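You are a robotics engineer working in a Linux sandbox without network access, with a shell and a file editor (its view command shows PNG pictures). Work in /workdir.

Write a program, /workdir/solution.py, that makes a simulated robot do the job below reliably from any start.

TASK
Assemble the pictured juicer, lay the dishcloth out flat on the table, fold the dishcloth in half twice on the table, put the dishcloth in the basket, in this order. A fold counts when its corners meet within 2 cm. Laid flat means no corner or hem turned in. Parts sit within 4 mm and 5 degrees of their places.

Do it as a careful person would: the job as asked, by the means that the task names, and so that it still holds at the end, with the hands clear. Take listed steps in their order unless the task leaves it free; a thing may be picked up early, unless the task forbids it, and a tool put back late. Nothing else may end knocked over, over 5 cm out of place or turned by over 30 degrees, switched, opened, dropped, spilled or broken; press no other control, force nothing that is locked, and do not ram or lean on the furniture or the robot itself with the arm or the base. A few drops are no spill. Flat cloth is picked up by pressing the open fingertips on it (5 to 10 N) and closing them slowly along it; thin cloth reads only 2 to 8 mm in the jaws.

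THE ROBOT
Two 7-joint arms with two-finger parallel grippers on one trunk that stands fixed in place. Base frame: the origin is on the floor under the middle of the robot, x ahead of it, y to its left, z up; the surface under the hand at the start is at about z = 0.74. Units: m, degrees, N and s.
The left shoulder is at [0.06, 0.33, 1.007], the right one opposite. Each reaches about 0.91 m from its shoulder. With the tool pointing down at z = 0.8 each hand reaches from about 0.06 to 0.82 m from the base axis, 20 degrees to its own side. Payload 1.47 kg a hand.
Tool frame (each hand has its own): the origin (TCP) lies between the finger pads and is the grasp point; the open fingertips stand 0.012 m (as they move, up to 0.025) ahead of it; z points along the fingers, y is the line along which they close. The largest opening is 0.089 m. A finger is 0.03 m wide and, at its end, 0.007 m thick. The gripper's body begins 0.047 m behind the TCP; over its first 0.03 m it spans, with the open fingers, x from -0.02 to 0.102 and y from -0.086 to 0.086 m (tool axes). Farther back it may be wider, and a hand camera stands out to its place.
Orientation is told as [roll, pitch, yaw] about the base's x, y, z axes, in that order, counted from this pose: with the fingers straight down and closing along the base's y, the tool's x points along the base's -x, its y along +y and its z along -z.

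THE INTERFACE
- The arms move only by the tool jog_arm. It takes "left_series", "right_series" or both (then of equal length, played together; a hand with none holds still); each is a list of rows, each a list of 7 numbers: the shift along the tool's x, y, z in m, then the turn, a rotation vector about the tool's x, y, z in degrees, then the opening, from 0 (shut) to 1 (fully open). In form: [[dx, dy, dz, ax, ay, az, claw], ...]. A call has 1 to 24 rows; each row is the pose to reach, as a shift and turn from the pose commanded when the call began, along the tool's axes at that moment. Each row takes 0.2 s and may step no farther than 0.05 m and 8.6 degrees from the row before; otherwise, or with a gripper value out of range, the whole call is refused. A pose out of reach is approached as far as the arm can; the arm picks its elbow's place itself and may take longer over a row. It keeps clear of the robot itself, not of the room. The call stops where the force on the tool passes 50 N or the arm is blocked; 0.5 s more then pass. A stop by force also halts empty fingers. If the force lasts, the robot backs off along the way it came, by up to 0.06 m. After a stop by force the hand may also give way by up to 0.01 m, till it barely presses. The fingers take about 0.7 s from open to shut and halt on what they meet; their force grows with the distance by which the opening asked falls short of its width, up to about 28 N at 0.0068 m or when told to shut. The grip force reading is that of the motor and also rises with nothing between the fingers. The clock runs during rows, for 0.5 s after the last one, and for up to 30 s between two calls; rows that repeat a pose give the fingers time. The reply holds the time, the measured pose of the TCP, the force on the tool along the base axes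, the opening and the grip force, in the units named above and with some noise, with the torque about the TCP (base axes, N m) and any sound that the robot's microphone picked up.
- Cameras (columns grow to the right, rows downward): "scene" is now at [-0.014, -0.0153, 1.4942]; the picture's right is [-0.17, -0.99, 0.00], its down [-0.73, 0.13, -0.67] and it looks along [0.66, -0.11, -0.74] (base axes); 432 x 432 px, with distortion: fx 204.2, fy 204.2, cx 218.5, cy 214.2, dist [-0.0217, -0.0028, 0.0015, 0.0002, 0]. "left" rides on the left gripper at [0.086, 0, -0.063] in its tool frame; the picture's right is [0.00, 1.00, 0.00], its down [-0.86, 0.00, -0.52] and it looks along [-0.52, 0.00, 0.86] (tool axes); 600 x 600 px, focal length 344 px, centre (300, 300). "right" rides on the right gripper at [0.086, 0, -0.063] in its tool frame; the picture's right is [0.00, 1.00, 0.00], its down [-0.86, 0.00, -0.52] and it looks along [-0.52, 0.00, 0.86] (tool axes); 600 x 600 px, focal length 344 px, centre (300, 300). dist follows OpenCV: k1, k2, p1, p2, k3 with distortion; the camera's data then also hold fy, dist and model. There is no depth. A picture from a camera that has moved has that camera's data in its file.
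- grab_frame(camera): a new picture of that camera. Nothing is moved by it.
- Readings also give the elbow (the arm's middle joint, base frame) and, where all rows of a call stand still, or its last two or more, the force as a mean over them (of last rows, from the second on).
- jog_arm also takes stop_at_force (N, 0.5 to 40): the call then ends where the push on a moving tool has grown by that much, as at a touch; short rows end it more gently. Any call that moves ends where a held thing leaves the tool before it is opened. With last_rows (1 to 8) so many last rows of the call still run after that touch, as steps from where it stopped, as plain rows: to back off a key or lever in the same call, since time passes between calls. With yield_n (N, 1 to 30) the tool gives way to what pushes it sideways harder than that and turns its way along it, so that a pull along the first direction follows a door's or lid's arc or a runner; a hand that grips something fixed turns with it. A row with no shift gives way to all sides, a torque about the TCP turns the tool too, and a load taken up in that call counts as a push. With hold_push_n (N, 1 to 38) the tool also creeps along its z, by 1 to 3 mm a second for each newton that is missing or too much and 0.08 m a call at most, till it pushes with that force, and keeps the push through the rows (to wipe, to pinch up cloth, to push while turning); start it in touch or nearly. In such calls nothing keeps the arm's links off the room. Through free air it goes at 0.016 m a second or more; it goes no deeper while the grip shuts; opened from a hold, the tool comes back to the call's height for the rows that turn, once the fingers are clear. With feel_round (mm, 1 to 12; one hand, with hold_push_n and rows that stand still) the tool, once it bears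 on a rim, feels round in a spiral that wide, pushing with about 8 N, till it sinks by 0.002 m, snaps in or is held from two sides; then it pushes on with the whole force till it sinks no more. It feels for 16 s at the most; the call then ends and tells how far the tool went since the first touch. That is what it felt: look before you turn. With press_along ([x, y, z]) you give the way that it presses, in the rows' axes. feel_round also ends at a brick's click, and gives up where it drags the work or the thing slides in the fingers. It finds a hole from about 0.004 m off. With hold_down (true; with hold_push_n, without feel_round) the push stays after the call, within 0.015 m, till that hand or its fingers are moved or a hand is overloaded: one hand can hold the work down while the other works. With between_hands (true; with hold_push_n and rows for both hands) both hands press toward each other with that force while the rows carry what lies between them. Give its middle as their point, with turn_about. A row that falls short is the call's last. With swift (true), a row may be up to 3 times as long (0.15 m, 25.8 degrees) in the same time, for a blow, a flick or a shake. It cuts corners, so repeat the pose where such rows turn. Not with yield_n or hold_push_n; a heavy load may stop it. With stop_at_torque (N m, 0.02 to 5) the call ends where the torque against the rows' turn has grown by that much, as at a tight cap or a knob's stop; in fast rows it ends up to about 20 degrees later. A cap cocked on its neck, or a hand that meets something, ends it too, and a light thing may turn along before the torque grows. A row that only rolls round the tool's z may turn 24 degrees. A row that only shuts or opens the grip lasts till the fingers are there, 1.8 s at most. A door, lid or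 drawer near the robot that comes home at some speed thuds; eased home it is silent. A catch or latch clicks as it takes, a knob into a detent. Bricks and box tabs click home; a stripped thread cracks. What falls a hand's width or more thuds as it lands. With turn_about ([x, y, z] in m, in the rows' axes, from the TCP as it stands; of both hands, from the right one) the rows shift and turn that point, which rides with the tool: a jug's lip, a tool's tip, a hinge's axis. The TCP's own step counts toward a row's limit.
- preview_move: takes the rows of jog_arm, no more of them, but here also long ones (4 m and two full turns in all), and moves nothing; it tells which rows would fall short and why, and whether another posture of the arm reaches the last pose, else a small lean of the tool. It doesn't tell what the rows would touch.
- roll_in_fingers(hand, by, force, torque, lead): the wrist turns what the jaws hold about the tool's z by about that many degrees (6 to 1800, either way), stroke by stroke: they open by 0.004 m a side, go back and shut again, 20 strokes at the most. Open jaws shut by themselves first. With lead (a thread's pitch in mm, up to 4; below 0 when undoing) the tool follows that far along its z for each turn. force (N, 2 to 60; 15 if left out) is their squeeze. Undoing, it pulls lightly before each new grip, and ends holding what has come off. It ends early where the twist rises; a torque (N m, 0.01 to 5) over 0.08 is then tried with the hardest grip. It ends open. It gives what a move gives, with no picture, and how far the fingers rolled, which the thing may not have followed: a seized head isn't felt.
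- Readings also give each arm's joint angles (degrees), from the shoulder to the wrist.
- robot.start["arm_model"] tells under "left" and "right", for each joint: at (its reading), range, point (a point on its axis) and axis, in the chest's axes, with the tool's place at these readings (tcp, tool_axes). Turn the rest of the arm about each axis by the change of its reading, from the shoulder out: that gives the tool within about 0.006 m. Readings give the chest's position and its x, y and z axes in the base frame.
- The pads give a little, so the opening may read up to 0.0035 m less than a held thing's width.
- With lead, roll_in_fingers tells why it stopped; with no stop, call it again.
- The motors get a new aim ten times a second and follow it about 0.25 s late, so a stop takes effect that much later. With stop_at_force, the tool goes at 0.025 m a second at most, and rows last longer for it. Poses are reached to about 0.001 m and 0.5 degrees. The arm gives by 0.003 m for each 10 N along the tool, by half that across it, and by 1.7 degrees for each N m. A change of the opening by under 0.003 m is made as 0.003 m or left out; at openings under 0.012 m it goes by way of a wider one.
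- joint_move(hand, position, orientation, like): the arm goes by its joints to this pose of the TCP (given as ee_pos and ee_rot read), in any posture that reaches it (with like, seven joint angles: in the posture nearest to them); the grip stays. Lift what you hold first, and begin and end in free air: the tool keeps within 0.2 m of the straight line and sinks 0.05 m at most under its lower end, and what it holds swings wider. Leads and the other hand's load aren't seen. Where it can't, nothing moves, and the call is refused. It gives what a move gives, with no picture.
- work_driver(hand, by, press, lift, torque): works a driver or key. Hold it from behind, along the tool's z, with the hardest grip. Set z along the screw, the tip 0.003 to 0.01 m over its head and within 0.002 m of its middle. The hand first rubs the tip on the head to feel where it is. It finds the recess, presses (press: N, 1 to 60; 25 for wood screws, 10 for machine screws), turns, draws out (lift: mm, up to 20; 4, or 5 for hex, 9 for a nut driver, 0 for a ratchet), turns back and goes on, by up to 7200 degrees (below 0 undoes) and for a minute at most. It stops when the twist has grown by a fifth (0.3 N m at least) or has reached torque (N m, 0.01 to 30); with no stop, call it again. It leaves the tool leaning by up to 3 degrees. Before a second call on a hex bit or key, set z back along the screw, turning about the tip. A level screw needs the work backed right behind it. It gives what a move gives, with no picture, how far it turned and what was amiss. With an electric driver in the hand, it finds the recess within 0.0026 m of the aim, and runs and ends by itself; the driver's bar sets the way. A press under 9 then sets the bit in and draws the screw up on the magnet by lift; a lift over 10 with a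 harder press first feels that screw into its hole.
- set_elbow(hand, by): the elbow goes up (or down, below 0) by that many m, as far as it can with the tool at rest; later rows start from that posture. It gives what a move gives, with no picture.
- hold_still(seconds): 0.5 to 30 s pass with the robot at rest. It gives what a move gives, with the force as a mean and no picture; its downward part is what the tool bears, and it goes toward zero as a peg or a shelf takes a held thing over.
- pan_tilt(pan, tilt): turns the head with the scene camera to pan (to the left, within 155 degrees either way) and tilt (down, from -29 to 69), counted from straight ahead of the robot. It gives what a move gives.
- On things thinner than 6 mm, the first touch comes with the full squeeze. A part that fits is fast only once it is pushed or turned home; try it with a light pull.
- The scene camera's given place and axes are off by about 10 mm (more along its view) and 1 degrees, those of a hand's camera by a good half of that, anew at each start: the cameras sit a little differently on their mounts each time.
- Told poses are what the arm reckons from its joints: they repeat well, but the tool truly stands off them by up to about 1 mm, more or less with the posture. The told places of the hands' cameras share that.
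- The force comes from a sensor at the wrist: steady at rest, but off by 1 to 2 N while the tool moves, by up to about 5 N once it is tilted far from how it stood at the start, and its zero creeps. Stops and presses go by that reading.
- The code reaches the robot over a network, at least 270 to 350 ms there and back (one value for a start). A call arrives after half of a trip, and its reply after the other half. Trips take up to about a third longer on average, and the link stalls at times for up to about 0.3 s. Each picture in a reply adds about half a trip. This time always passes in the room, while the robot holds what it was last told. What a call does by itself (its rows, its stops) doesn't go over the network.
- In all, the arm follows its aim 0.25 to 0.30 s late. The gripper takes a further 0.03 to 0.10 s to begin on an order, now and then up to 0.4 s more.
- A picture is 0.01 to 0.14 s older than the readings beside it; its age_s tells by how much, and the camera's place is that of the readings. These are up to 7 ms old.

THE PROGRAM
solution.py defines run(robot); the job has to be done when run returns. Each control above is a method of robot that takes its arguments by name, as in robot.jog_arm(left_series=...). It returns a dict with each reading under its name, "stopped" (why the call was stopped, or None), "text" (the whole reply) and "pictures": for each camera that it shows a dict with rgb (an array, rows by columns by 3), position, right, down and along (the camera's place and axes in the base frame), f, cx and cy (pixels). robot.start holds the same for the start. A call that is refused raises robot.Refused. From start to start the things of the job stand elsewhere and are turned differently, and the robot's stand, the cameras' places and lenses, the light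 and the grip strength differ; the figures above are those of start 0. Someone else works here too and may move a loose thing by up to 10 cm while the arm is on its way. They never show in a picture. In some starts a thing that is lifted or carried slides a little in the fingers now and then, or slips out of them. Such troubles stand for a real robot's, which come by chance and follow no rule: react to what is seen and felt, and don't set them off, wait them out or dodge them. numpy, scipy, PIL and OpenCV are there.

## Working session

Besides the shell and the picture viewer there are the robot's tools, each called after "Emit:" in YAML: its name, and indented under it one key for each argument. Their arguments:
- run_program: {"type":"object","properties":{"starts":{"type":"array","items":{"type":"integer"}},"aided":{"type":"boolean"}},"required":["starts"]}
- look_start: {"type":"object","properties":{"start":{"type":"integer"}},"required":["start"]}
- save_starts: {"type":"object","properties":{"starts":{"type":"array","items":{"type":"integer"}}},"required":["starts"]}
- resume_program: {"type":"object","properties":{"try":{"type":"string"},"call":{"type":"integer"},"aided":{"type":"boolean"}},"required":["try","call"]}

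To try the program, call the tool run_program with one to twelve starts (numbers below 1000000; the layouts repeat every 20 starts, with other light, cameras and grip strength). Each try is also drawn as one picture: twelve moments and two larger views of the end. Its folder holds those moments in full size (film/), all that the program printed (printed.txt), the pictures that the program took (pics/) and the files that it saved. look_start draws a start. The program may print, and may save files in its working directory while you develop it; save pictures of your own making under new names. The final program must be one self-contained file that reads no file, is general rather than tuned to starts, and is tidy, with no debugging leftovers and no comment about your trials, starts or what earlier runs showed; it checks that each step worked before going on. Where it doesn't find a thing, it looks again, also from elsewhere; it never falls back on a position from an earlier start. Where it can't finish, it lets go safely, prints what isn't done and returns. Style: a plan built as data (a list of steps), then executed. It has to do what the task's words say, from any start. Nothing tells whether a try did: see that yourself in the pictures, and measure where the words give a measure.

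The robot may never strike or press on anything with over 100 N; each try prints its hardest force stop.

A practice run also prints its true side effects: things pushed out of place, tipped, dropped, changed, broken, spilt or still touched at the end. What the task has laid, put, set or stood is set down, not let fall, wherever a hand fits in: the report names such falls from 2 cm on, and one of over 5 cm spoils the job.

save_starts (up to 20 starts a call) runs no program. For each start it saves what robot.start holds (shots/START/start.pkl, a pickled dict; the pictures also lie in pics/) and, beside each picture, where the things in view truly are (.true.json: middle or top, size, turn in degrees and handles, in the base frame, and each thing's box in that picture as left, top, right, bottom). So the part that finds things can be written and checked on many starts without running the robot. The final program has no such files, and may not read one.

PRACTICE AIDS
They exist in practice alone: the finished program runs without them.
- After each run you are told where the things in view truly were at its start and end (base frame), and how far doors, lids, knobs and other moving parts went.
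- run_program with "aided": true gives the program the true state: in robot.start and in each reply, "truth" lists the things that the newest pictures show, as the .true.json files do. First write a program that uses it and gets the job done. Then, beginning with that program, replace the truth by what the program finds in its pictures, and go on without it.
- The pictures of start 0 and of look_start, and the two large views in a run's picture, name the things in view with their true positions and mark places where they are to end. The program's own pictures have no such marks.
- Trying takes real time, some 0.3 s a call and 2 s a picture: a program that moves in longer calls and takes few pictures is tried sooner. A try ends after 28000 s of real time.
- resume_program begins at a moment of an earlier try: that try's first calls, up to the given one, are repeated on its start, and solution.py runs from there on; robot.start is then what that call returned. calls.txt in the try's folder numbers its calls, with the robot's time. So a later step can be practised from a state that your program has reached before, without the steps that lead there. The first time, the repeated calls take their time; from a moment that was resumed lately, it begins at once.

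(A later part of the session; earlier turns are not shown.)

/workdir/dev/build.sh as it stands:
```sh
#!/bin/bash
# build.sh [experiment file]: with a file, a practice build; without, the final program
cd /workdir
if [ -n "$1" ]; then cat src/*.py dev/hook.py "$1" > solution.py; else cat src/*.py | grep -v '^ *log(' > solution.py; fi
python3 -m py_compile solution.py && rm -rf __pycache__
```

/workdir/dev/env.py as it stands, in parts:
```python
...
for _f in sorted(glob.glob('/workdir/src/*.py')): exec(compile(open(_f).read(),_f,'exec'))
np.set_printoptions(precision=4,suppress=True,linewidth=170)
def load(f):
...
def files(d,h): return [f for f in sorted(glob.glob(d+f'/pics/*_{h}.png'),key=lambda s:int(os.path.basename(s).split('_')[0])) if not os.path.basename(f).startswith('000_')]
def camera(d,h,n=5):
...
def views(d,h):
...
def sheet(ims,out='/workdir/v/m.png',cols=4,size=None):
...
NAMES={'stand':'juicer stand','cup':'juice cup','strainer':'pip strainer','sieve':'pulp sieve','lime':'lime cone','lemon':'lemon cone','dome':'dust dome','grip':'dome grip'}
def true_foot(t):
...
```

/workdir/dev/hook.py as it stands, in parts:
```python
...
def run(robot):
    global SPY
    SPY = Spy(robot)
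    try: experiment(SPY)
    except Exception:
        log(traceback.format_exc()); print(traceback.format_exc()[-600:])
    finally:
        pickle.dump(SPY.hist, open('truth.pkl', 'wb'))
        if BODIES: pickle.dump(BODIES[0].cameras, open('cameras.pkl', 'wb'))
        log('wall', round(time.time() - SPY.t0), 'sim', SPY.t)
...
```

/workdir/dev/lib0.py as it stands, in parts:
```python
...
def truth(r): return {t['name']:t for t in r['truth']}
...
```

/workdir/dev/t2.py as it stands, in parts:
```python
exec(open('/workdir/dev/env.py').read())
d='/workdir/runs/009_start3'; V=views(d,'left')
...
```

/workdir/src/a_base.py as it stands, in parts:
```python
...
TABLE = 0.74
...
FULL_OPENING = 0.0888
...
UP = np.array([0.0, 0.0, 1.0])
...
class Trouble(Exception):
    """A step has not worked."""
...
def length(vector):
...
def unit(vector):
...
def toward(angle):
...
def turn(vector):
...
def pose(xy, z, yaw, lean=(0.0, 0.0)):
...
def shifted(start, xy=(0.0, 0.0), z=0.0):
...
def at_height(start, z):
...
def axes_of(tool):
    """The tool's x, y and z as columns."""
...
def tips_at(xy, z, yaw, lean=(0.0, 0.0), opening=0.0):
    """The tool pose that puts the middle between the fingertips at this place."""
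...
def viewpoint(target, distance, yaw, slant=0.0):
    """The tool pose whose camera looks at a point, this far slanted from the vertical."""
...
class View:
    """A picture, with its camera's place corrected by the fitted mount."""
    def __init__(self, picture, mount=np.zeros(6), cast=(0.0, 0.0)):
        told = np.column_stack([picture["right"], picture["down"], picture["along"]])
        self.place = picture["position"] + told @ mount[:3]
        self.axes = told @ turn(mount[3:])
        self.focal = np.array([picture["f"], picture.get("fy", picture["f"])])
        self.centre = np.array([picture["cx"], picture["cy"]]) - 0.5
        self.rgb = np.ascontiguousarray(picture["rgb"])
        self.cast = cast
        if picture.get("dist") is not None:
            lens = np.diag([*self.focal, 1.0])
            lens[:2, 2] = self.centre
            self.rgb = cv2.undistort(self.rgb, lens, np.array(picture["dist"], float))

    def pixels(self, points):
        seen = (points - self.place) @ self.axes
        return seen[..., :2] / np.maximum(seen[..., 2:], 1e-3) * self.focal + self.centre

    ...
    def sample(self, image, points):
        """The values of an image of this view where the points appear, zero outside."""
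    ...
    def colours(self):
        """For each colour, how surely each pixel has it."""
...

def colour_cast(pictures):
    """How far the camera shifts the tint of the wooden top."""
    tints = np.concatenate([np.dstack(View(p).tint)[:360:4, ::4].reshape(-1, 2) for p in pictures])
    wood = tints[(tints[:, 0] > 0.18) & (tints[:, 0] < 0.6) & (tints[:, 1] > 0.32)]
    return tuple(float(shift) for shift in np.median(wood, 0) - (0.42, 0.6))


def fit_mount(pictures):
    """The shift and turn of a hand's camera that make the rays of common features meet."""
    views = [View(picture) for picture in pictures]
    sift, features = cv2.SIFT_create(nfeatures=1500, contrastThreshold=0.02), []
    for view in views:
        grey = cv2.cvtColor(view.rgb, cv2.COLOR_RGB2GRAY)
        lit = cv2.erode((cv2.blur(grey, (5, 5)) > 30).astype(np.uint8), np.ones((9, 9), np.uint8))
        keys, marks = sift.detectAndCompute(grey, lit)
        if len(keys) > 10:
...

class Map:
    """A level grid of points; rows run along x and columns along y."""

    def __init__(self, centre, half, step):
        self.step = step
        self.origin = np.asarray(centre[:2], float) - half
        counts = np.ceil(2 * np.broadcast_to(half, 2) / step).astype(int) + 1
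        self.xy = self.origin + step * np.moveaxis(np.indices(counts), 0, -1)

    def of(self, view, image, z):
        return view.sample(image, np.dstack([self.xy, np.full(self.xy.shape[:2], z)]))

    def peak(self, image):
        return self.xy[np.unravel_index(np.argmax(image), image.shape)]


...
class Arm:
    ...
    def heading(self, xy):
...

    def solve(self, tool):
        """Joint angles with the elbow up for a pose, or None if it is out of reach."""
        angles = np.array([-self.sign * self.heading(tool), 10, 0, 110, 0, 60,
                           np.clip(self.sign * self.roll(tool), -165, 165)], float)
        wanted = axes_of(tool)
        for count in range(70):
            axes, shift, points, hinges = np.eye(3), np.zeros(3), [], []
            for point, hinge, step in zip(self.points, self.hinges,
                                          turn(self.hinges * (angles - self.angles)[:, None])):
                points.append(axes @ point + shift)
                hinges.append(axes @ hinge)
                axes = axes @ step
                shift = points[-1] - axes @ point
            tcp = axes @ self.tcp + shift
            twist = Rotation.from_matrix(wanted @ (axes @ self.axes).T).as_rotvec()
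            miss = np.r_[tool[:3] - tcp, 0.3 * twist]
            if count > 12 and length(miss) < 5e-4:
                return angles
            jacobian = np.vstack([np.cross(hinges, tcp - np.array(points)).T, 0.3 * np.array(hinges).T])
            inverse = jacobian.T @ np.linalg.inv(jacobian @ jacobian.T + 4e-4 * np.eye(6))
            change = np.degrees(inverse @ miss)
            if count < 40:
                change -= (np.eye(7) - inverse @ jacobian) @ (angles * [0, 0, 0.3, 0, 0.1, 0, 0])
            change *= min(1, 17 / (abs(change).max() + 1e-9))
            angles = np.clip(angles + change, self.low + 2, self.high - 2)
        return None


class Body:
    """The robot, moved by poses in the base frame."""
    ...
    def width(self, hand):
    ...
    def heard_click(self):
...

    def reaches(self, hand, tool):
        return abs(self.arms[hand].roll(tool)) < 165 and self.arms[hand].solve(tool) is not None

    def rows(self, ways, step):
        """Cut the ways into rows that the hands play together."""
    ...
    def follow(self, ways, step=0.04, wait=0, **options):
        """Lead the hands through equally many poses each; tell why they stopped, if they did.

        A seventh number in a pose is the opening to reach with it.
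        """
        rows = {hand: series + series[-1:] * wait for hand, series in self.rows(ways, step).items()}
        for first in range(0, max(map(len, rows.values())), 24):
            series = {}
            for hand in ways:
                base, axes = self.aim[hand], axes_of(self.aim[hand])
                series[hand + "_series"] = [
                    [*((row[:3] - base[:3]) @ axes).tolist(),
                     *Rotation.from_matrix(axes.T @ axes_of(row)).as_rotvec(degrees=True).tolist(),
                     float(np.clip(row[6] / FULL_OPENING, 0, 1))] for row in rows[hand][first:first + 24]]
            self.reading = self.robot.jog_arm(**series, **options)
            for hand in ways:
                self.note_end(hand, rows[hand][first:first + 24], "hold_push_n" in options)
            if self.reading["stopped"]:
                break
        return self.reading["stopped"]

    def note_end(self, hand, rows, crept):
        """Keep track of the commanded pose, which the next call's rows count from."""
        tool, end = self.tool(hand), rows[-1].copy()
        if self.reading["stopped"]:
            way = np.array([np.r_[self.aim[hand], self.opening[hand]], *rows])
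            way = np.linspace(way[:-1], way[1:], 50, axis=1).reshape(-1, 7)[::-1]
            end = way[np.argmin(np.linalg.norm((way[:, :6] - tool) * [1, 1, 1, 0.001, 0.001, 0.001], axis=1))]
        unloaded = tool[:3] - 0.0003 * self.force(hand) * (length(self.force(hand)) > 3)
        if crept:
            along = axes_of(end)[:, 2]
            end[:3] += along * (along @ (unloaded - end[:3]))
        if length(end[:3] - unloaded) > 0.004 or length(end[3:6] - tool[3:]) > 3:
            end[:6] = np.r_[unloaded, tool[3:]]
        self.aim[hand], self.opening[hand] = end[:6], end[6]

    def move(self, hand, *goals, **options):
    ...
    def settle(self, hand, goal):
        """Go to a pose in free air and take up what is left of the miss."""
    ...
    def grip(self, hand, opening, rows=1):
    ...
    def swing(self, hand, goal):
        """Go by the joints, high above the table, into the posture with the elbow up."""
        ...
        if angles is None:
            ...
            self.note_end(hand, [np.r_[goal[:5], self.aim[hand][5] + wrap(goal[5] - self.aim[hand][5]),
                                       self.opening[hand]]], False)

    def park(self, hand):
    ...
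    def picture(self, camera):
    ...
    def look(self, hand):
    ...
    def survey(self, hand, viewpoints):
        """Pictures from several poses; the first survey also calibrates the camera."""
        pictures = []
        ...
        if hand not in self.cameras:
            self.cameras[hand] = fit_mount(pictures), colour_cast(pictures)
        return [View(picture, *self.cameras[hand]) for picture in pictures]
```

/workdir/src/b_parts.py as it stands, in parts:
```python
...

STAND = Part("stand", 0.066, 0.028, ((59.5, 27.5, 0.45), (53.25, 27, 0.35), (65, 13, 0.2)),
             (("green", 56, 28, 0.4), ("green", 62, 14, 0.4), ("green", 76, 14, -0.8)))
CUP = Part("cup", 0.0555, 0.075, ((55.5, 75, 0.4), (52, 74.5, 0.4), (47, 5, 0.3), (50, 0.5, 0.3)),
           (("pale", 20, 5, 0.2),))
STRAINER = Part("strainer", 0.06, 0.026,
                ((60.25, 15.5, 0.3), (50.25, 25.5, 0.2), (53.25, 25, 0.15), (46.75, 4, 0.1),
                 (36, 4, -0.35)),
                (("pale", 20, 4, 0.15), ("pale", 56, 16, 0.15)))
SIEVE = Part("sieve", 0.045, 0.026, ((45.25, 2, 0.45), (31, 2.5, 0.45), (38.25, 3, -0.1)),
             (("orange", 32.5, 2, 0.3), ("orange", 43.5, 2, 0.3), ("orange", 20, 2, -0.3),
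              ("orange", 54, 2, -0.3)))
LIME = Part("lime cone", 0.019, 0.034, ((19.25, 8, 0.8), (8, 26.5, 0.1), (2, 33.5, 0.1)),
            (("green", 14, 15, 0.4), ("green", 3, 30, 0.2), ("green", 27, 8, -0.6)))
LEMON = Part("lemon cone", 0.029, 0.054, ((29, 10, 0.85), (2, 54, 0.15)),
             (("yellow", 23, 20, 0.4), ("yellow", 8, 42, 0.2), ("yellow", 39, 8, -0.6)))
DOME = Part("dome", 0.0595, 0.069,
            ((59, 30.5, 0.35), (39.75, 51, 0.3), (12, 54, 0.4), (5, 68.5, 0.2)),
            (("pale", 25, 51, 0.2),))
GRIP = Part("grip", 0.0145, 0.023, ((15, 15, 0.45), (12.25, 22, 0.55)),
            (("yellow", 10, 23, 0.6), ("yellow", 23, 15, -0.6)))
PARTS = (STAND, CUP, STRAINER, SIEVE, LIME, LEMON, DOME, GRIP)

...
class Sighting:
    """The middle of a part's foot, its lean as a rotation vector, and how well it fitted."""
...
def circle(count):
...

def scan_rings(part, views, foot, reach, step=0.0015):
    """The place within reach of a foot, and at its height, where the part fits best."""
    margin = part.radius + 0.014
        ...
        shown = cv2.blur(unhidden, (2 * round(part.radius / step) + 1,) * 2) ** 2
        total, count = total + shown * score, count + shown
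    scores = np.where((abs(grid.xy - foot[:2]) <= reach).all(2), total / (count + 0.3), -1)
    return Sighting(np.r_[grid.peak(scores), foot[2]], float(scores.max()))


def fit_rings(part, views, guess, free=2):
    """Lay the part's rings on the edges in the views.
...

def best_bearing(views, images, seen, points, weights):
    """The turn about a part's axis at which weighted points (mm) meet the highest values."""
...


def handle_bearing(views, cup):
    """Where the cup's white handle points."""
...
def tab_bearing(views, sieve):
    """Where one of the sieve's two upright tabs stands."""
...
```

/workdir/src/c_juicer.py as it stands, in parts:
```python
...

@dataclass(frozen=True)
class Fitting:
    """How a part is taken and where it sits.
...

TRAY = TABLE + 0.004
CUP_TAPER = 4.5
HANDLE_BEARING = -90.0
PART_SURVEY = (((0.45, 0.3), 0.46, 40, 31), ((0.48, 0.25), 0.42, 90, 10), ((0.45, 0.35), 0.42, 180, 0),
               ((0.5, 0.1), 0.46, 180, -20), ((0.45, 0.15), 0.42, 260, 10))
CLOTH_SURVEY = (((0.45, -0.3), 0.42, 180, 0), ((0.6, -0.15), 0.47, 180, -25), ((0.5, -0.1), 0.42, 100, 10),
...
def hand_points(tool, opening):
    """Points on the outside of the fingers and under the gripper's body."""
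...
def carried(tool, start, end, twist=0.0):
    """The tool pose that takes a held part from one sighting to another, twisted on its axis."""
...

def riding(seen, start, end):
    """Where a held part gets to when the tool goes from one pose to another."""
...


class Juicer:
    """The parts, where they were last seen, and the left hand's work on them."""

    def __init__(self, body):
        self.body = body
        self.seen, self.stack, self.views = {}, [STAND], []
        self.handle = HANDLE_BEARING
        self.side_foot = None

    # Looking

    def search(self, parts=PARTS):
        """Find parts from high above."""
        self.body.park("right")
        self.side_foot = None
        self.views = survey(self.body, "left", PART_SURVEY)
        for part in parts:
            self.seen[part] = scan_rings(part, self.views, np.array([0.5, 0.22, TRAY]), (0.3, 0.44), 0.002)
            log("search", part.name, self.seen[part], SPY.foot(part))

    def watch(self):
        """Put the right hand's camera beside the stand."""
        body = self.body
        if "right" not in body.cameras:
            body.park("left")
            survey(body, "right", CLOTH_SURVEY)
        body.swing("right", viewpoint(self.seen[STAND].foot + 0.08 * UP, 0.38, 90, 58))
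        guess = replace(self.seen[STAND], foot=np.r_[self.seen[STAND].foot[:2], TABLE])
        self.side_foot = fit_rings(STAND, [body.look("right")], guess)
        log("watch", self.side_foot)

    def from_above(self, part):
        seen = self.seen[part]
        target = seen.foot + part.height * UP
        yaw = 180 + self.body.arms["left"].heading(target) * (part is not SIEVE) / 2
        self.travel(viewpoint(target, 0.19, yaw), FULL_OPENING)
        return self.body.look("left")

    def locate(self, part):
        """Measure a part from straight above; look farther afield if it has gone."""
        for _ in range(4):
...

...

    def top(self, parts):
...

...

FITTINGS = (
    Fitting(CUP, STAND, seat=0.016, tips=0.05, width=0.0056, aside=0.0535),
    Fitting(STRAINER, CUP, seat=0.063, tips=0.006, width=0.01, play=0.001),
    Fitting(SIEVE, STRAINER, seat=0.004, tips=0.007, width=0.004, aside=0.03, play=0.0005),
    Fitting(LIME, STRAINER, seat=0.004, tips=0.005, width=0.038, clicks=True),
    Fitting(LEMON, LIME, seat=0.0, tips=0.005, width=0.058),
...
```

```bash
cd /workdir && python3 - <<'E'
s=open('src/a_base.py').read()
a=s.index('def fit_mount'); b=s.index('class Map:')
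s=s[:a]+s[b:]
s=s.replace('''        told = np.column_stack([picture["right"], picture["down"], picture["along"]])
        self.place = picture["position"] + told @ mount[:3]
        self.axes = told @ turn(mount[3:])
''','''        self.told = picture["position"], np.column_stack([picture[way] for way in ("right", "down", "along")])
        self.remount(mount)
''')
s=s.replace('''    def pixels(self, points):''','''    def remount(self, mount):
        """Shift and turn the camera on its mount by six numbers."""
        place, axes = self.told
        self.place, self.axes = place + axes @ mount[:3], axes @ turn(mount[3:])

    def pixels(self, points):''')
s=s.replace('''def colour_cast(pictures):
    """How far the camera shifts the tint of the wooden top."""
    tints = np.concatenate([np.dstack(View(p).tint)[:360:4, ::4].reshape(-1, 2) for p in pictures])''','''def colour_cast(pictures):
    """How far the camera shifts the tint of the wooden top."""
    tints = np.concatenate([np.dstack(View(picture).tint)[:360:4, ::4].reshape(-1, 2) for picture in pictures])''')
s=s.replace('''        """Pictures from several poses; the first survey also calibrates the camera."""''','''        """Pictures from several poses; the first survey also gives the camera's colour cast."""''')
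s=s.replace("fit_mount(pictures), colour_cast(pictures)","np.zeros(6), colour_cast(pictures)")
open('src/a_base.py','w').write(s)

s=open('src/b_parts.py').read()
s=s.replace('''def scan_rings(part, views, foot, reach, step=0.0015):
    """The place within reach of a foot, and at its height, where the part fits best."""''','''def scan_rings(part, views, foot, reach, step=0.0015, slack=0.0):
    """The place within reach of a foot, and at its height, where the part fits best.

    The views may disagree about that place by the slack.
    """''')
s=s.replace('''        total, count = total + shown * score, count + shown''','''        total += cv2.dilate(shown * score, np.ones((2 * round(slack / step) + 1,) * 2))
        count += cv2.dilate(shown, np.ones((2 * round(slack / step) + 1,) * 2))''')
s=s.replace('''def best_bearing''','''def fit_mount(views, feet, trust):
    """The camera's mount that makes all views agree on where the parts stand.

    The given feet may be off by about `trust` in x, y and z; better ones are returned too.
    """
    parts, prior = list(feet), np.array(list(feet.values()))
    middles = np.array([np.average(edges[:, 1], weights=abs(edges[:, 2])) / 1000 * UP
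                        for edges in (np.array(part.edges) for part in parts)])
    spread = np.r_[[0.006] * 3, [0.6] * 3, np.tile(trust, len(parts))]
    numbers = np.zeros(len(spread))

    def places(values):
        for view in views:
            view.remount(values[:6] * spread[:6])
        return prior + (values * spread)[6:].reshape(-1, 3)

    def misses(values):
        points = places(values) + middles
        return np.r_[np.ravel([view.pixels(points[k]) - pixel for view, k, pixel in sights]), 0.4 * values]

    for reach in (0.035, 0.008, 0.003):
        sights = []
        for view, (k, foot) in itertools.product(views, enumerate(places(numbers))):
            if view.sample(view.unhidden, foot + circle(12) * parts[k].radius).mean() > 0.7:
                seen = scan_rings(parts[k], [view], foot, reach)
                if seen.score > 0.5:
                    seen = fit_rings(parts[k], [view], seen)
                    sights.append((view, k, view.pixels(seen.foot + middles[k])))
        if len(sights) < 5:
            raise Trouble("the camera sees too few of the juicer's parts")
        for scale in (4.0, 0.6):
            numbers = least_squares(misses, numbers, loss="cauchy", f_scale=scale).x
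    log("mount", len(sights), numbers[:6] * spread[:6], np.median(abs(misses(numbers)[:2 * len(sights)])))
    return numbers[:6] * spread[:6], dict(zip(parts, places(numbers)))


def best_bearing''')
open('src/b_parts.py','w').write(s)
s=open('dev/env.py').read()
s=s.replace("np.set_printoptions(precision=4","def log(*a): pass\nnp.set_printoptions(precision=4")
s+='''
def truth0(d):
    T={}
    for n,tr,*_ in pickle.load(open(d+'/truth.pkl','rb')):
        for t in tr: T.setdefault(t['name'],t)
    return T
KEY={p:NAMES[p.name.split()[0]] for p in PARTS}
'''
open('dev/env.py','w').write(s)
E
cat > dev/t_cal.py <<'E'
exec(open('/workdir/dev/env.py').read())
np.set_printoptions(precision=1)
def log(*a): print(a[1],'res %.2f'%a[3],end=' ')
for d in sorted(glob.glob('/workdir/runs/011_*'))[int(sys.argv[1])::2]:
    T=truth0(d); t0=time.time()
    pics=[load(f) for f in files(d,'left')[:5]]; cast=colour_cast(pics); V=[View(p,np.zeros(6),cast) for p in pics]
    feet={p:scan_rings(p,V,np.array([0.5,0.22,0.742]),(0.3,0.44),0.0025,0.012).foot for p in PARTS}
    C=np.array([true_foot(T[KEY[p]]) for p in PARTS])
    e0=np.linalg.norm(np.array(list(feet.values()))-C,axis=1)*1e3
    m,feet=fit_mount(V,feet,(0.05,0.05,0.002))
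    E=(np.array(list(feet.values()))-C)*1e3
    print(d[-2:],'dist' in pics[0],'init',e0.max().round(),'mean',E.mean(0),'sd',E.std(0),m[:3]*1e3,m[3:],'%.0fs'%(time.time()-t0))
E
python3 dev/t_cal.py 0 > /tmp/a & python3 dev/t_cal.py 1 > /tmp/b; wait; cat /tmp/a /tmp/b
```

```text
36 res 0.09 20 False init 10.0 mean [0.9 0.6 0.4] sd [1.1 2.4 0.8] [-7.4 -2.1  2.8] [ 0.2 -0.  -0.8] 7s
38 res 0.11 22 False init 11.0 mean [-0.6 -0.2  0.2] sd [0.2 0.2 0.4] [-7.5 -4.1  7.8] [ 0.1 -0.2  0.5] 7s
35 res 0.07 26 False init 9.0 mean [-0.8  1.  -0.2] sd [0.3 1.9 0.6] [ 3.8 -9.4  7.4] [-0.  -0.4  0.6] 7s
32 res 0.16 29 False init 413.0 mean [-20.3 -47.6  -8.5] sd [ 51.8 127.8  18.9] [-0.1 -3.5  0.6] [ 0.1 -0.5 -0.4] 7s
39 res 0.12 34 False init 16.0 mean [ 1.2  1.  -2. ] sd [0.6 0.5 5.2] [ 0.3 -0.3 -2.7] [ 0.  -0.1 -0.3] 7s
38 res 0.16 21 False init 350.0 mean [-18.3 -40.8 -10.5] sd [ 51.4 107.8  18.5] [ 8.6 -1.4  4.7] [-0.3 -0.2  0.1] 7s
36 res 0.15 24 False init 355.0 mean [-12.8 -44.4  -6.9] sd [ 35.4 115.1  19.1] [ 1.8 -4.7  3.9] [-0.1  0.3  0.2] 7s
33 res 0.11 28 False init 367.0 mean [ -8.6 -47.3  -7. ] sd [ 21.3 124.8  20.4] [ 8.7 -4.4  1.2] [-0.4  0.2  0.1] 7s
34 res 0.08 31 False init 17.0 mean [1.8 1.1 0.3] sd [2.3 2.9 0.9] [-0.1 -0.3 -1. ] [ 0.1 -0.1 -0.5] 7s
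38 res 0.13 36 False init 340.0 mean [-13.5 -40.9 -10.6] sd [ 35.7 109.8  20.8] [3.3 3.2 8.2] [-0.6  0.2  0.3] 8s
```

```bash
cd /workdir && cat > dev/t_cal2.py <<'E'
exec(open('/workdir/dev/env.py').read())
np.set_printoptions(precision=1)
ims=[]
for d in sorted(glob.glob('/workdir/runs/011_*'))[:6]:
    T=truth0(d); V=views(d,'left')[:5]; o=[]
    for p in PARTS:
        c=true_foot(T[KEY[p]])
        s=scan_rings(p,V,np.array([0.5,0.22,0.742]),(0.3,0.44),0.0025,0.012)
        if length(s.foot-c)>0.03: o.append(('INIT',p.name,s.foot.round(2).tolist(),round(s.score,2)))
        for i,v in enumerate(V):
            uv=v.pixels(c)
            if 60<uv[0]<540 and 50<uv[1]<370:
                f=fit_rings(p,[v],scan_rings(p,[v],c,0.008))
                if f.score>0.5 and length(f.foot-c)>0.0025: o.append((p.name,i,((f.foot-c)[:2]*1e3).round(1).tolist(),round(f.score,2)))
    print(d[-2:],o)
    v=views(d,'right')[5]; c=true_foot(T[KEY[STAND]]); im=cv2.resize(v.rgb,None,fx=3,fy=3,interpolation=cv2.INTER_CUBIC)
    for r,z in ((59.5,27.5),(53.25,27),(65,13),(66,0)):
        for q in v.pixels(c+(r*circle(40)+z*UP)/1000): cv2.circle(im,tuple((q*3+1).round().astype(int)),1,(255,0,255),-1)
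    u=(v.pixels(c)*3).astype(int); ims.append(im[u[1]-130:u[1]+190,u[0]-200:u[0]+200][::-1,::-1])
sheet(ims,cols=3)
E
python3 dev/t_cal2.py
```

```text
20 []
21 [('stand', 0, [-8.4, 0.3], 0.71), ('stand', 2, [-0.3, 10.3], 0.69), ('INIT', 'cup', [0.45, 0.16, 0.74], 0.94), ('lemon cone', 0, [-3.0, -4.2], 0.58), ('lemon cone', 3, [-2.1, -6.5], 0.55)]
22 []
24 [('stand', 2, [2.1, 8.4], 0.7), ('INIT', 'cup', [0.41, 0.14, 0.74], 0.92)]
26 []
28 [('stand', 2, [2.8, 11.2], 0.69)]
```

View /workdir/v/m.png

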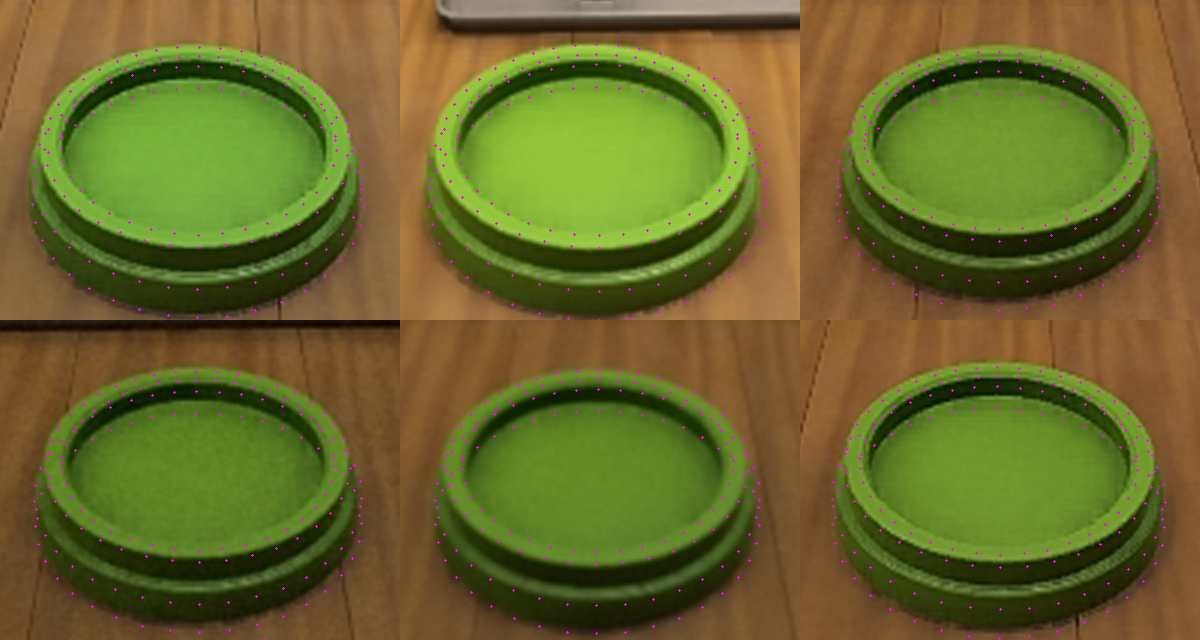

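```bash
cd /workdir && python3 - <<'E'
s=open('src/b_parts.py').read()
s=s.replace("((59.5, 27.5, 0.45), (53.25, 27, 0.35), (65, 13, 0.2)),","\n             ((59.5, 27.5, 0.35), (53.25, 27, 0.25), (65, 12, 0.2), (66, 0, 0.2), (51, 16, 0.2)),").replace("0.028, \n","0.028,\n")
open('src/b_parts.py','w').write(s)
E
cat > dev/t_cal3.py <<'E'
exec(open('/workdir/dev/env.py').read())
import re
np.set_printoptions(precision=1)
for d in sorted(glob.glob('/workdir/runs/011_*'))[int(sys.argv[1])::2]:
    T=truth0(d); fs=files(d,'left'); num={int(os.path.basename(f).split('_')[0]):f for f in fs}
    m0,cast=camera(d,'left'); V=[View(load(f),m0,cast) for f in fs[:5]]
    m1,_=fit_mount(V,{p:true_foot(T[KEY[p]]) for p in PARTS},(0.05,0.05,0.002))
    L=open(d+'/log.txt').read().split('\n'); takes={}; pics=[]
    for l in L:
        if l.startswith('====='): part=[p for p in PARTS if p.name==l[6:]][0]
        if 'pic left' in l: pics.append(int(l.split('#')[1].split()[0]))
        if l.startswith('take'): takes.setdefault(part,pics[-2:])
    for m in (m0,m1):
        E=[]
        for p,ns in takes.items():
            vs=[View(load(num[n]),m,cast) for n in ns]; c=true_foot(T[KEY[p]])
            E.append(np.r_[(fit_rings(p,vs[:1],Sighting(c)).foot-c)[:2],(fit_rings(p,vs,Sighting(c),3).foot-c)[2]]*1e3)
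        E=np.array(E); print(d[-2:],len(E),'mean',E.mean(0),'sd',E.std(0),end=' || ')
    print()
E
python3 dev/t_cal3.py 0 > /tmp/a & python3 dev/t_cal3.py 1 > /tmp/b; wait; cat /tmp/a /tmp/b
```

```text
Traceback (most recent call last):
  File "/workdir/dev/t_cal3.py", line 16, in <module>
    vs=[View(load(num[n]),m,cast) for n in ns]; c=true_foot(T[KEY[p]])
                  ~~~^^^
KeyError: 32
Traceback (most recent call last):
  File "/workdir/dev/t_cal3.py", line 16, in <module>
    vs=[View(load(num[n]),m,cast) for n in ns]; c=true_foot(T[KEY[p]])
                  ~~~^^^
KeyError: 32
```

```bash
cd /workdir && ls runs/011_start21/pics | grep png | head -20 | tr '\n' ' '; grep 'pic' runs/011_start21/log.txt | head -16 | tr '\n' ' '; head -5 runs/011_start21/calls.txt | cut -c1-150; sed -i "s/num={int(os.path.basename(f).split('_')\[0\]):f for f in fs}/num=fs/; s/pics.append(int(l.split('#')\[1\].split()\[0\]))/pics.append(len(pics))/" dev/t_cal3.py; python3 dev/t_cal3.py 0 > /tmp/a & python3 dev/t_cal3.py 1 > /tmp/b; wait; cat /tmp/a /tmp/b
```

```text
000_left.png 000_right.png 000_scene.png 007_left.png 009_left.png 012_left.png 014_left.png 017_left.png 023_right.png 025_right.png 028_right.png 031_right.png 034_right.png 037_right.png 039_left.png 042_left.png 044_left.png 048_left.png 055_left.png 056_right.png   #5 pic left   #7 pic left   #9 pic left   #11 pic left   #13 pic left   #17 pic right   #19 pic right   #21 pic right   #23 pic right   #26 pic right   #28 pic right   #30 pic left   #32 pic left   #34 pic left   #37 pic left   #42 pic left 1 1.4 s jog_arm
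2 4.3 s joint_move
3 5.7 s jog_arm
4 11.5 s joint_move
5 11.9 s grab_frame
20 1 mean [-0.3 -0.1  0.3] sd [0. 0. 0.] || 20 1 mean [-0.5  0.2  0.7] sd [0. 0. 0.] || 
22 4 mean [-0.2 -0.1  1. ] sd [0.3 0.1 1. ] || 22 4 mean [-0.7 -0.1  1.8] sd [0.3 0.1 1. ] || 
26 7 mean [-0.   0.2 -0. ] sd [0.2 0.3 0.8] || 26 7 mean [-0.4 -0.3  0.3] sd [0.2 0.2 0.7] || 
29 1 mean [-1.3 -0.3  0.3] sd [0. 0. 0.] || 29 1 mean [-1.4  0.   0.5] sd [0. 0. 0.] || 
34 2 mean [0.3 0.9 0.6] sd [0.2 0.2 0.3] || 34 2 mean [0.5 1.1 0.5] sd [0.2 0.2 0.4] || 
21 7 mean [ 0.6 -0.4 -0.5] sd [0.3 0.4 1.7] || 21 7 mean [ 0.6 -0.1  0.5] sd [0.3 0.4 1.7] || 
24 4 mean [ 0.6 -0.5  1.4] sd [0.3 0.2 0.5] || 24 4 mean [ 0.6 -0.6  0.9] sd [0.3 0.2 0.6] || 
28 1 mean [ 0.1 -0.4  1. ] sd [0. 0. 0.] || 28 1 mean [-0.2 -0.2  1.6] sd [0. 0. 0.] || 
31 1 mean [ 0.6 -0.2  0.6] sd [0. 0. 0.] || 31 1 mean [ 0.6 -0.6  0.2] sd [0. 0. 0.] || 
36 4 mean [-0.8  0.1  0.6] sd [0.3 0.3 0.4] || 36 4 mean [-0.7  0.3  0.4] sd [0.3 0.3 0.6] || 
```

```bash
cd /workdir && python3 - <<'E'
s=open('src/a_base.py').read()
old=open('solution.py').read()
fm=old[old.index('def fit_mount'):old.index('class Map:')]
s=s.replace('class Map:',fm+'class Map:')
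s=s.replace('''        self.told = picture["position"], np.column_stack([picture[way] for way in ("right", "down", "along")])
        self.remount(mount)
''','''        told = np.column_stack([picture["right"], picture["down"], picture["along"]])
        self.place = picture["position"] + told @ mount[:3]
        self.axes = told @ turn(mount[3:])
''')
a=s.index('    def remount'); b=s.index('    def pixels')
s=s[:a]+s[b:]
s=s.replace("the first survey also gives the camera's colour cast","the first survey also calibrates the camera").replace("np.zeros(6), colour_cast(pictures)","fit_mount(pictures), colour_cast(pictures)")
s=s.replace('''            for hand in ways:
                self.note_end(hand, rows[hand][first:first + 24], "hold_push_n" in options)
            if self.reading["stopped"]:
                break
        return self.reading["stopped"]''','''            for hand in ways:
                self.note_end(hand, rows[hand][first:first + 24], options)
            if self.halted():
                break
        return self.halted()

    def halted(self):
        return bool(self.reading["stopped"]) or "out of reach" in self.reading["text"]''')
s=s.replace("tell why they stopped, if they did","tell whether they were stopped")
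s=s.replace('''    def note_end(self, hand, rows, crept):''','''    def note_end(self, hand, rows, options=()):''')
s=s.replace('''        if self.reading["stopped"]:
            way =''','''        if self.halted():
            way =''')
s=s.replace('''        if crept:
''','''        if "feel_round" in options:
            end[:3] = unloaded
        elif "hold_push_n" in options:
''')
s=s.replace("self.opening[hand]]], False)","self.opening[hand]]])")
s=s.replace('''    def solve(self, tool):
        """Joint angles with the elbow up for a pose, or None if it is out of reach."""''','''    def arc(self, start, end):
        """Poses that lead round the shoulder from one pose to another."""
        shoulder, ends = self.points[0, :2], []
        for tool in (start, end):
            ends.append([length(tool[:2] - shoulder), self.heading(tool), *tool[2:5], self.roll(tool)])
        count = 1 + int(abs(ends[1][1] - ends[0][1]) / 25)
        return [pose(shoulder + radius * toward(heading), z, heading + 180 + roll, lean)
                for radius, heading, z, *lean, roll in np.linspace(*ends, count + 1)[1:]]

    def solve(self, tool, margin=2.0):
        """Joint angles with the elbow up for a pose, or None if it is out of reach."""''')
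s=s.replace("self.low + 2, self.high - 2","self.low + margin, self.high - margin")
s=s.replace('''    def reaches(self, hand, tool):
        return abs(self.arms[hand].roll(tool)) < 165 and self.arms[hand].solve(tool) is not None''','''    def reaches(self, hand, *tools):
        arm = self.arms[hand]
        return all(abs(arm.roll(tool)) < 165 and arm.solve(tool, 5.0) is not None for tool in tools)''')
open('src/a_base.py','w').write(s)

s=open('src/b_parts.py').read()
a=s.index('def fit_mount'); b=s.index('def best_bearing')
s=s[:a]+s[b:]
s=s.replace('''step=0.0015, slack=0.0):
    """The place within reach of a foot, and at its height, where the part fits best.

    The views may disagree about that place by the slack.
    """''','''step=0.0015, taken=()):
    """The place within reach of a foot, and at its height, where the part fits best.

    It does not stand in the places that are taken, given as (foot, radius).
    """''')
s=s.replace('''        total += cv2.dilate(shown * score, np.ones((2 * round(slack / step) + 1,) * 2))
        count += cv2.dilate(shown, np.ones((2 * round(slack / step) + 1,) * 2))''','''        total, count = total + shown * score, count + shown''')
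s=s.replace('''    return Sighting(np.r_[grid.peak''','''    for other, radius in taken:
        scores[np.linalg.norm(grid.xy - other[:2], axis=2) < radius] = -1
    return Sighting(np.r_[grid.peak''')
s=s.replace("PARTS = (STAND, CUP, STRAINER, SIEVE, LIME, LEMON, DOME, GRIP)","PARTS = (STAND, LEMON, SIEVE, LIME, GRIP, STRAINER, DOME, CUP)")
s+='''

def support(part, views, seen):
    """The height of what a part stands on: the bare table or the tray."""
    around = np.r_[seen.foot[:2], TABLE] + circle(36) * (part.radius + 0.012)
    wood, pale = (sum(view.sample(view.colours[name], around).sum() for view in views)
                  for name in ("wood", "pale"))
    return TABLE if wood > pale else TRAY
'''
s=s.replace('''@dataclass(frozen=True)
class Part:''','''TRAY = TABLE + 0.004


@dataclass(frozen=True)
class Part:''')
open('src/b_parts.py','w').write(s)

s=open('src/c_juicer.py').read()
s=s.replace("TRAY = TABLE + 0.004\n","")
a=s.index('def riding'); b=s.index('FITTINGS = (')
s=s[:a]+'''class Juicer:
    """The parts, where they were last seen, and the left hand's work on them."""

    def __init__(self, body):
        self.body = body
        self.seen, self.stack, self.views = {}, [STAND], []
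        self.handle = HANDLE_BEARING

    # Looking

    def search(self):
        """Find the stand and the loose parts from high above."""
        self.body.park("right")
        self.views, taken = survey(self.body, "left", PART_SURVEY), []
        for part in PARTS:
            if part is STAND or part not in self.stack:
                seen = scan_rings(part, self.views, np.array([0.5, 0.22, TRAY]), (0.3, 0.44), 0.002, taken)
                log("search", part.name, seen, SPY.foot(part))
                if seen.score > 0.5 or part not in self.seen:
                    taken.append((seen.foot, part.radius))
                    self.note(part, replace(seen, foot=np.r_[seen.foot[:2], support(part, self.views, seen)]))

    def note(self, part, seen):
        """Remember where a part is; the parts that are assembled move together."""
        shift = np.r_[(seen.foot - self.seen.get(part, seen).foot)[:2], 0]
        if part in self.stack and length(shift) > 0.004:
            for other in self.stack:
                self.seen[other] = replace(self.seen[other], foot=self.seen[other].foot + shift)
        self.seen[part] = seen

    def from_above(self, part):
        """A picture from as straight above a part as the arm can get."""
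        body, target = self.body, self.seen[part].foot + part.height * UP
        inward = body.arms["left"].heading(target) + 180
        for slant, roll in itertools.product((0, 15, 30), (0, 45, -45, 90, -90)):
            tool = viewpoint(target, 0.19, inward + roll, slant)
            if body.reaches("left", tool, at_height(tool, max(tool[2], self.level()))):
                self.travel(tool, FULL_OPENING)
                return body.look("left")
        raise Trouble(f"the {part.name} is out of reach")

    def locate(self, part):
        """Measure a part from above; look farther afield if it has gone."""
        for _ in range(4):
            view, foot = self.from_above(part), self.seen[part].foot
            near = scan_rings(part, [view], foot, 0.008)
            log("locate", part.name, near, SPY.foot(part))
            if near.score > 0.58:
                self.note(part, fit_rings(part, [view], near))
                return view
            taken = [(seen.foot, other.radius) for other, seen in self.seen.items()
                     if other is not part and not (part in self.stack and other in self.stack)]
            far = scan_rings(part, [view], foot, 0.14, 0.002, taken)
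            log("  far", far)
            if far.score < 0.55:
                self.search()
            elif part in self.stack:
                self.note(part, far)
            else:
                self.note(part, replace(far, foot=np.r_[far.foot[:2], support(part, [view], far)]))
        raise Trouble(f"the {part.name} is not to be seen standing anywhere")

    # Moving

    def top(self, parts):
        return max(self.seen[part].foot[2] + part.height for part in parts)

    def level(self):
        """The height at which the empty hand clears all parts."""
        return self.top(self.seen) + 0.06

    def travel(self, goal, opening=None, hanging=0.0):
        """Take the left hand to a pose, over all the parts on the way."""
        body, level = self.body, self.level() + hanging
        start, end = (at_height(tool, max(level, tool[2])) for tool in (body.aim["left"], goal))
        way = [start] * 2 * (body.aim["left"][2] < level - 0.005) + body.arms["left"].arc(start, end)
        way[-1] = np.r_[end, opening or body.opening["left"]]
        if body.move("left", *way, goal):
            body.swing("left", at_height(goal, max(goal[2], level + 0.08)))
            if body.move("left", np.r_[goal, way[-1][6]]):
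                raise Trouble("the left hand is held up on its way")

    def clearance(self, part, tool, opening):
        points, least = hand_points(tool, opening), 0.015
        for other, seen in self.seen.items():
            if other is not part:
                radius = 0.092 if other is CUP else other.radius
                beside = np.linalg.norm(points[:, :2] - seen.foot[:2], axis=1) - radius
                least = min(least, np.maximum(beside, points[:, 2] - seen.foot[2] - other.height).min())
        return least

    def grasps(self, fitting, views):
        """Ways to take an upright part, as (side, yaw, lean, yaw at its seat)."""
        part, level = fitting.part, np.zeros(2)
        if part is CUP:
            handle = handle_bearing(views, self.seen[part])
            return [(handle + 180, handle + flip, toward(handle) * CUP_TAPER, HANDLE_BEARING + flip)
                    for flip in (-90, 90)]
        if part is SIEVE:
            tab = tab_bearing(views, self.seen[part])
            return [(side, side, level, self.handle + 180) for side in (tab, tab + 180)]
        return [(0, yaw, level, self.handle + 180) for yaw in range(0, 360, 15)]

    def choose_grasp(self, fitting, views, opening):
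        """The reachable grasp with the most room, and the hand's yaw at the part's seat."""
        part, arm, choices = fitting.part, self.body.arms["left"], []
        for side, yaw, lean, seat_yaw in self.grasps(fitting, views):
            tool = tips_at(fitting.aside * toward(side), fitting.tips, yaw, lean, fitting.width)
            tool = carried(tool, Sighting(np.zeros(3)), self.seen[part])
            rolls = abs(arm.roll(tool)) + abs(arm.roll(pose(self.seen[STAND].foot, 0, seat_yaw)))
            camera_to_leaflet = max(0.3, -toward(yaw)[0]) * (part is SIEVE)
            merit = self.clearance(part, tool, opening) - 0.02 * camera_to_leaflet - 1e-5 * rolls
            choices.append((merit, tool, seat_yaw))
        for _, tool, seat_yaw in sorted(choices, key=lambda choice: -choice[0]):
            if self.body.reaches("left", tool, at_height(tool, self.level() + fitting.tips)):
                return tool, seat_yaw
        raise Trouble(f"the {part.name} is out of reach")

    def holds(self, fitting):
        return abs(self.body.width("left") - fitting.width) < 0.0022

    def let_go(self, fitting, seen):
        body = self.body
        body.grip("left", fitting.width + 0.008, rows=2)
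        self.seen[fitting.part] = seen
        body.move("left", at_height(body.aim["left"], seen.foot[2] + fitting.part.height + 0.045))

    def take(self, fitting):
        """Grasp a part and lift it; tell how it is held, or None if that has not worked."""
        body, part = self.body, fitting.part
        above = self.locate(part)
        seen, opening = self.seen[part], fitting.width + (0.022 if fitting.width < 0.02 else 0.014)
        tool, _ = self.choose_grasp(fitting, [above, *self.views], opening)
        self.travel(at_height(tool, seen.foot[2] + part.height + 0.085), FULL_OPENING)
        slanted = body.look("left")
        again = fit_rings(part, [slanted], seen)
        log("take", seen, again, SPY.foot(part))
        if again.score < 0.4 or length(again.foot - seen.foot) > 0.004:
            return None
        tool, seat_yaw = self.choose_grasp(fitting, [above, slanted], opening)
        body.settle("left", np.r_[at_height(tool, max(tool[2], seen.foot[2] + part.height + 0.034)), opening])
        if body.move("left", tool, stop_at_force=6):
            return None
        body.grip("left", 0, rows=4)
        if not self.holds(fitting):
            body.grip("left", opening)
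            return None
        grasp = body.tool("left")
        if not fitting.aside:
            closing = axes_of(grasp)[:, 1]
            seen = replace(seen, foot=seen.foot - closing * (closing @ (seen.foot - grasp[:3])))
        log("held", seen, SPY.foot(part))
        body.move("left", shifted(body.aim["left"], z=0.02), step=0.01)
        return grasp, seen, seat_yaw

    def seat_of(self, fitting):
        """Where a part belongs: on its base, and as near the stand's axis as its play allows."""
        foot = self.seen[fitting.base].foot + fitting.seat * UP
        off = (self.seen[STAND].foot - foot)[:2]
        return Sighting(foot + np.r_[unit(off) * min(length(off), fitting.play), 0])

    def lower(self, seat):
        """Lower the held part till it bears; tell how far short of its seat that is."""
        self.body.move("left", shifted(seat, z=-0.008), stop_at_force=4, step=0.003)
        return self.body.tool("left")[2] - seat[2]

    def insert(self, fitting, seat):
        """Lower the held part into its seat, feeling for it if it lands on a rim."""
        body, slack = self.body, 0.004 if fitting.clicks else 0.0025
        short = self.lower(seat)
        log("touch", round(short * 1000, 1), SPY.foot(fitting.part), SPY.foot(fitting.base))
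        if slack < short < 0.03 and self.holds(fitting):
            body.move("left", body.aim["left"], wait=3, hold_push_n=9, feel_round=5)
            body.move("left", shifted(body.aim["left"], z=0.003))
            short = self.lower(at_height(body.aim["left"], seat[2]))
            log("felt", round(short * 1000, 1), SPY.foot(fitting.part), SPY.foot(fitting.base))
        return -0.004 < short < slack and self.holds(fitting)

    def put(self, fitting, grasp, held, seat_yaw):
        """Set the held part in its seat, or back where it stood if it does not go in."""
        body, goal = self.body, self.seat_of(fitting)
        seat = carried(grasp, held, goal, seat_yaw - grasp[5])
        over = shifted(seat, z=self.top(self.stack) - goal.foot[2] + 0.015)
        self.travel(over, hanging=fitting.tips)
        body.settle("left", over)
        if self.holds(fitting) and self.insert(fitting, seat):
            self.let_go(fitting, goal)
            return True
        if self.holds(fitting):
            self.travel(shifted(grasp, z=0.035), hanging=fitting.tips + 0.015)
            self.lower(grasp)
            self.let_go(fitting, held)
        return False

    def press(self, fitting):
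        """Press a part home with the shut fingertips; tell whether it is home."""
        body, seen = self.body, self.seen[fitting.part]
        tool = tips_at(seen.foot, seen.foot[2] + fitting.part.height, body.aim["left"][5])
        for force in (28, 36):
            self.travel(shifted(tool, z=0.03), 1e-6)
            body.settle("left", shifted(tool, z=0.01))
            body.move("left", shifted(tool, z=-0.016), stop_at_force=force, step=0.002)
            clicked, short = body.heard_click(), body.tool("left")[2] - tool[2]
            log("press", round(short * 1000, 1), clicked, SPY.foot(fitting.part))
            body.move("left", shifted(tool, z=0.02))
            if clicked:
                return True
        return abs(short) < 0.002

    def sits(self, fitting):
        """Whether the part is seen level in its place."""
        part, goal = fitting.part, self.seen[fitting.base].foot + fitting.seat * UP
        view = self.from_above(part)
        seen = self.seen[part] = fit_rings(part, [view], scan_rings(part, [view], goal, 0.008))
        log("sits", seen, SPY.foot(part), "\\n   fit5", fit_rings(part, [view], seen, 5))
        if part is CUP:
            self.handle = handle_bearing([view], seen)
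        if part is SIEVE:
            log("tab", tab_bearing([view], seen), self.handle)
        return seen.score > 0.5 and length(seen.foot - goal) < 0.0035

    def fit(self, fitting):
        """Put one part on the juicer."""
        log("=====", fitting.part.name)
        for attempt in range(6):
            if attempt or fitting.base is STAND:
                self.locate(self.stack[-1])
            taken = self.take(fitting)
            if (taken and self.put(fitting, *taken) and (not fitting.clicks or self.press(fitting))
                    and self.sits(fitting)):
                self.stack.append(fitting.part)
                return
            log("RETRY", SPY.foot(fitting.part))
        raise Trouble(f"the {fitting.part.name} does not sit in its place")


'''+s[b:]
s=s.replace("aside=0.0535","aside=0.0507")
open('src/c_juicer.py','w').write(s)
s=open('dev/hook.py').read()
s=s.replace("print(traceback.format_exc()[-600:])","print(traceback.format_exc().strip().split('\\n')[-1][:200])")
open('dev/hook.py','w').write(s)
s=open('dev/env.py').read()
s=s.replace("def log(*a): pass\n","def log(*a): pass\nclass SPY:\n    foot=staticmethod(lambda p:None)\n")
open('dev/env.py','w').write(s)
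E
cat > dev/t_sup.py <<'E'
exec(open('/workdir/dev/env.py').read())
for d in sorted(glob.glob('/workdir/runs/011_*')):
    T=truth0(d); V=views(d,'left')[:5]
    print(d[-2:],[p.name for p in PARTS if abs(support(p,V,Sighting(true_foot(T[KEY[p]])))-true_foot(T[KEY[p]])[2])>0.001],end=' ')
E
python3 dev/t_sup.py
cat > dev/x2.py <<'E'
def experiment(robot):
    b = Body(robot); J = Juicer(b)
    J.search()
    if int(robot.start['right_ee_pos'][0] * 1e4) % 2 == 5: pass
    rng = np.random.default_rng(int(J.seen[STAND].foot[0] * 1e4))
    orig = J.seat_of; tried = set()
    def seat_of(f):
        s = orig(f)
        if f not in tried and INJECT:
            tried.add(f); e = INJECT * toward(rng.uniform(0, 360)); log('inject', e); s = replace(s, foot=s.foot + np.r_[e, 0])
        return s
    J.seat_of = seat_of
    for f in FITTINGS: J.fit(f)
    b.park('left')
    log('FINAL', [(p.name, robot.foot(p)) for p in PARTS])
INJECT = 0.003
E
dev/build.sh dev/x2.py
```

```text
20 [] 21 [] 22 [] 24 [] 26 [] 28 [] 29 [] 31 [] 34 [] 36 [] 
```

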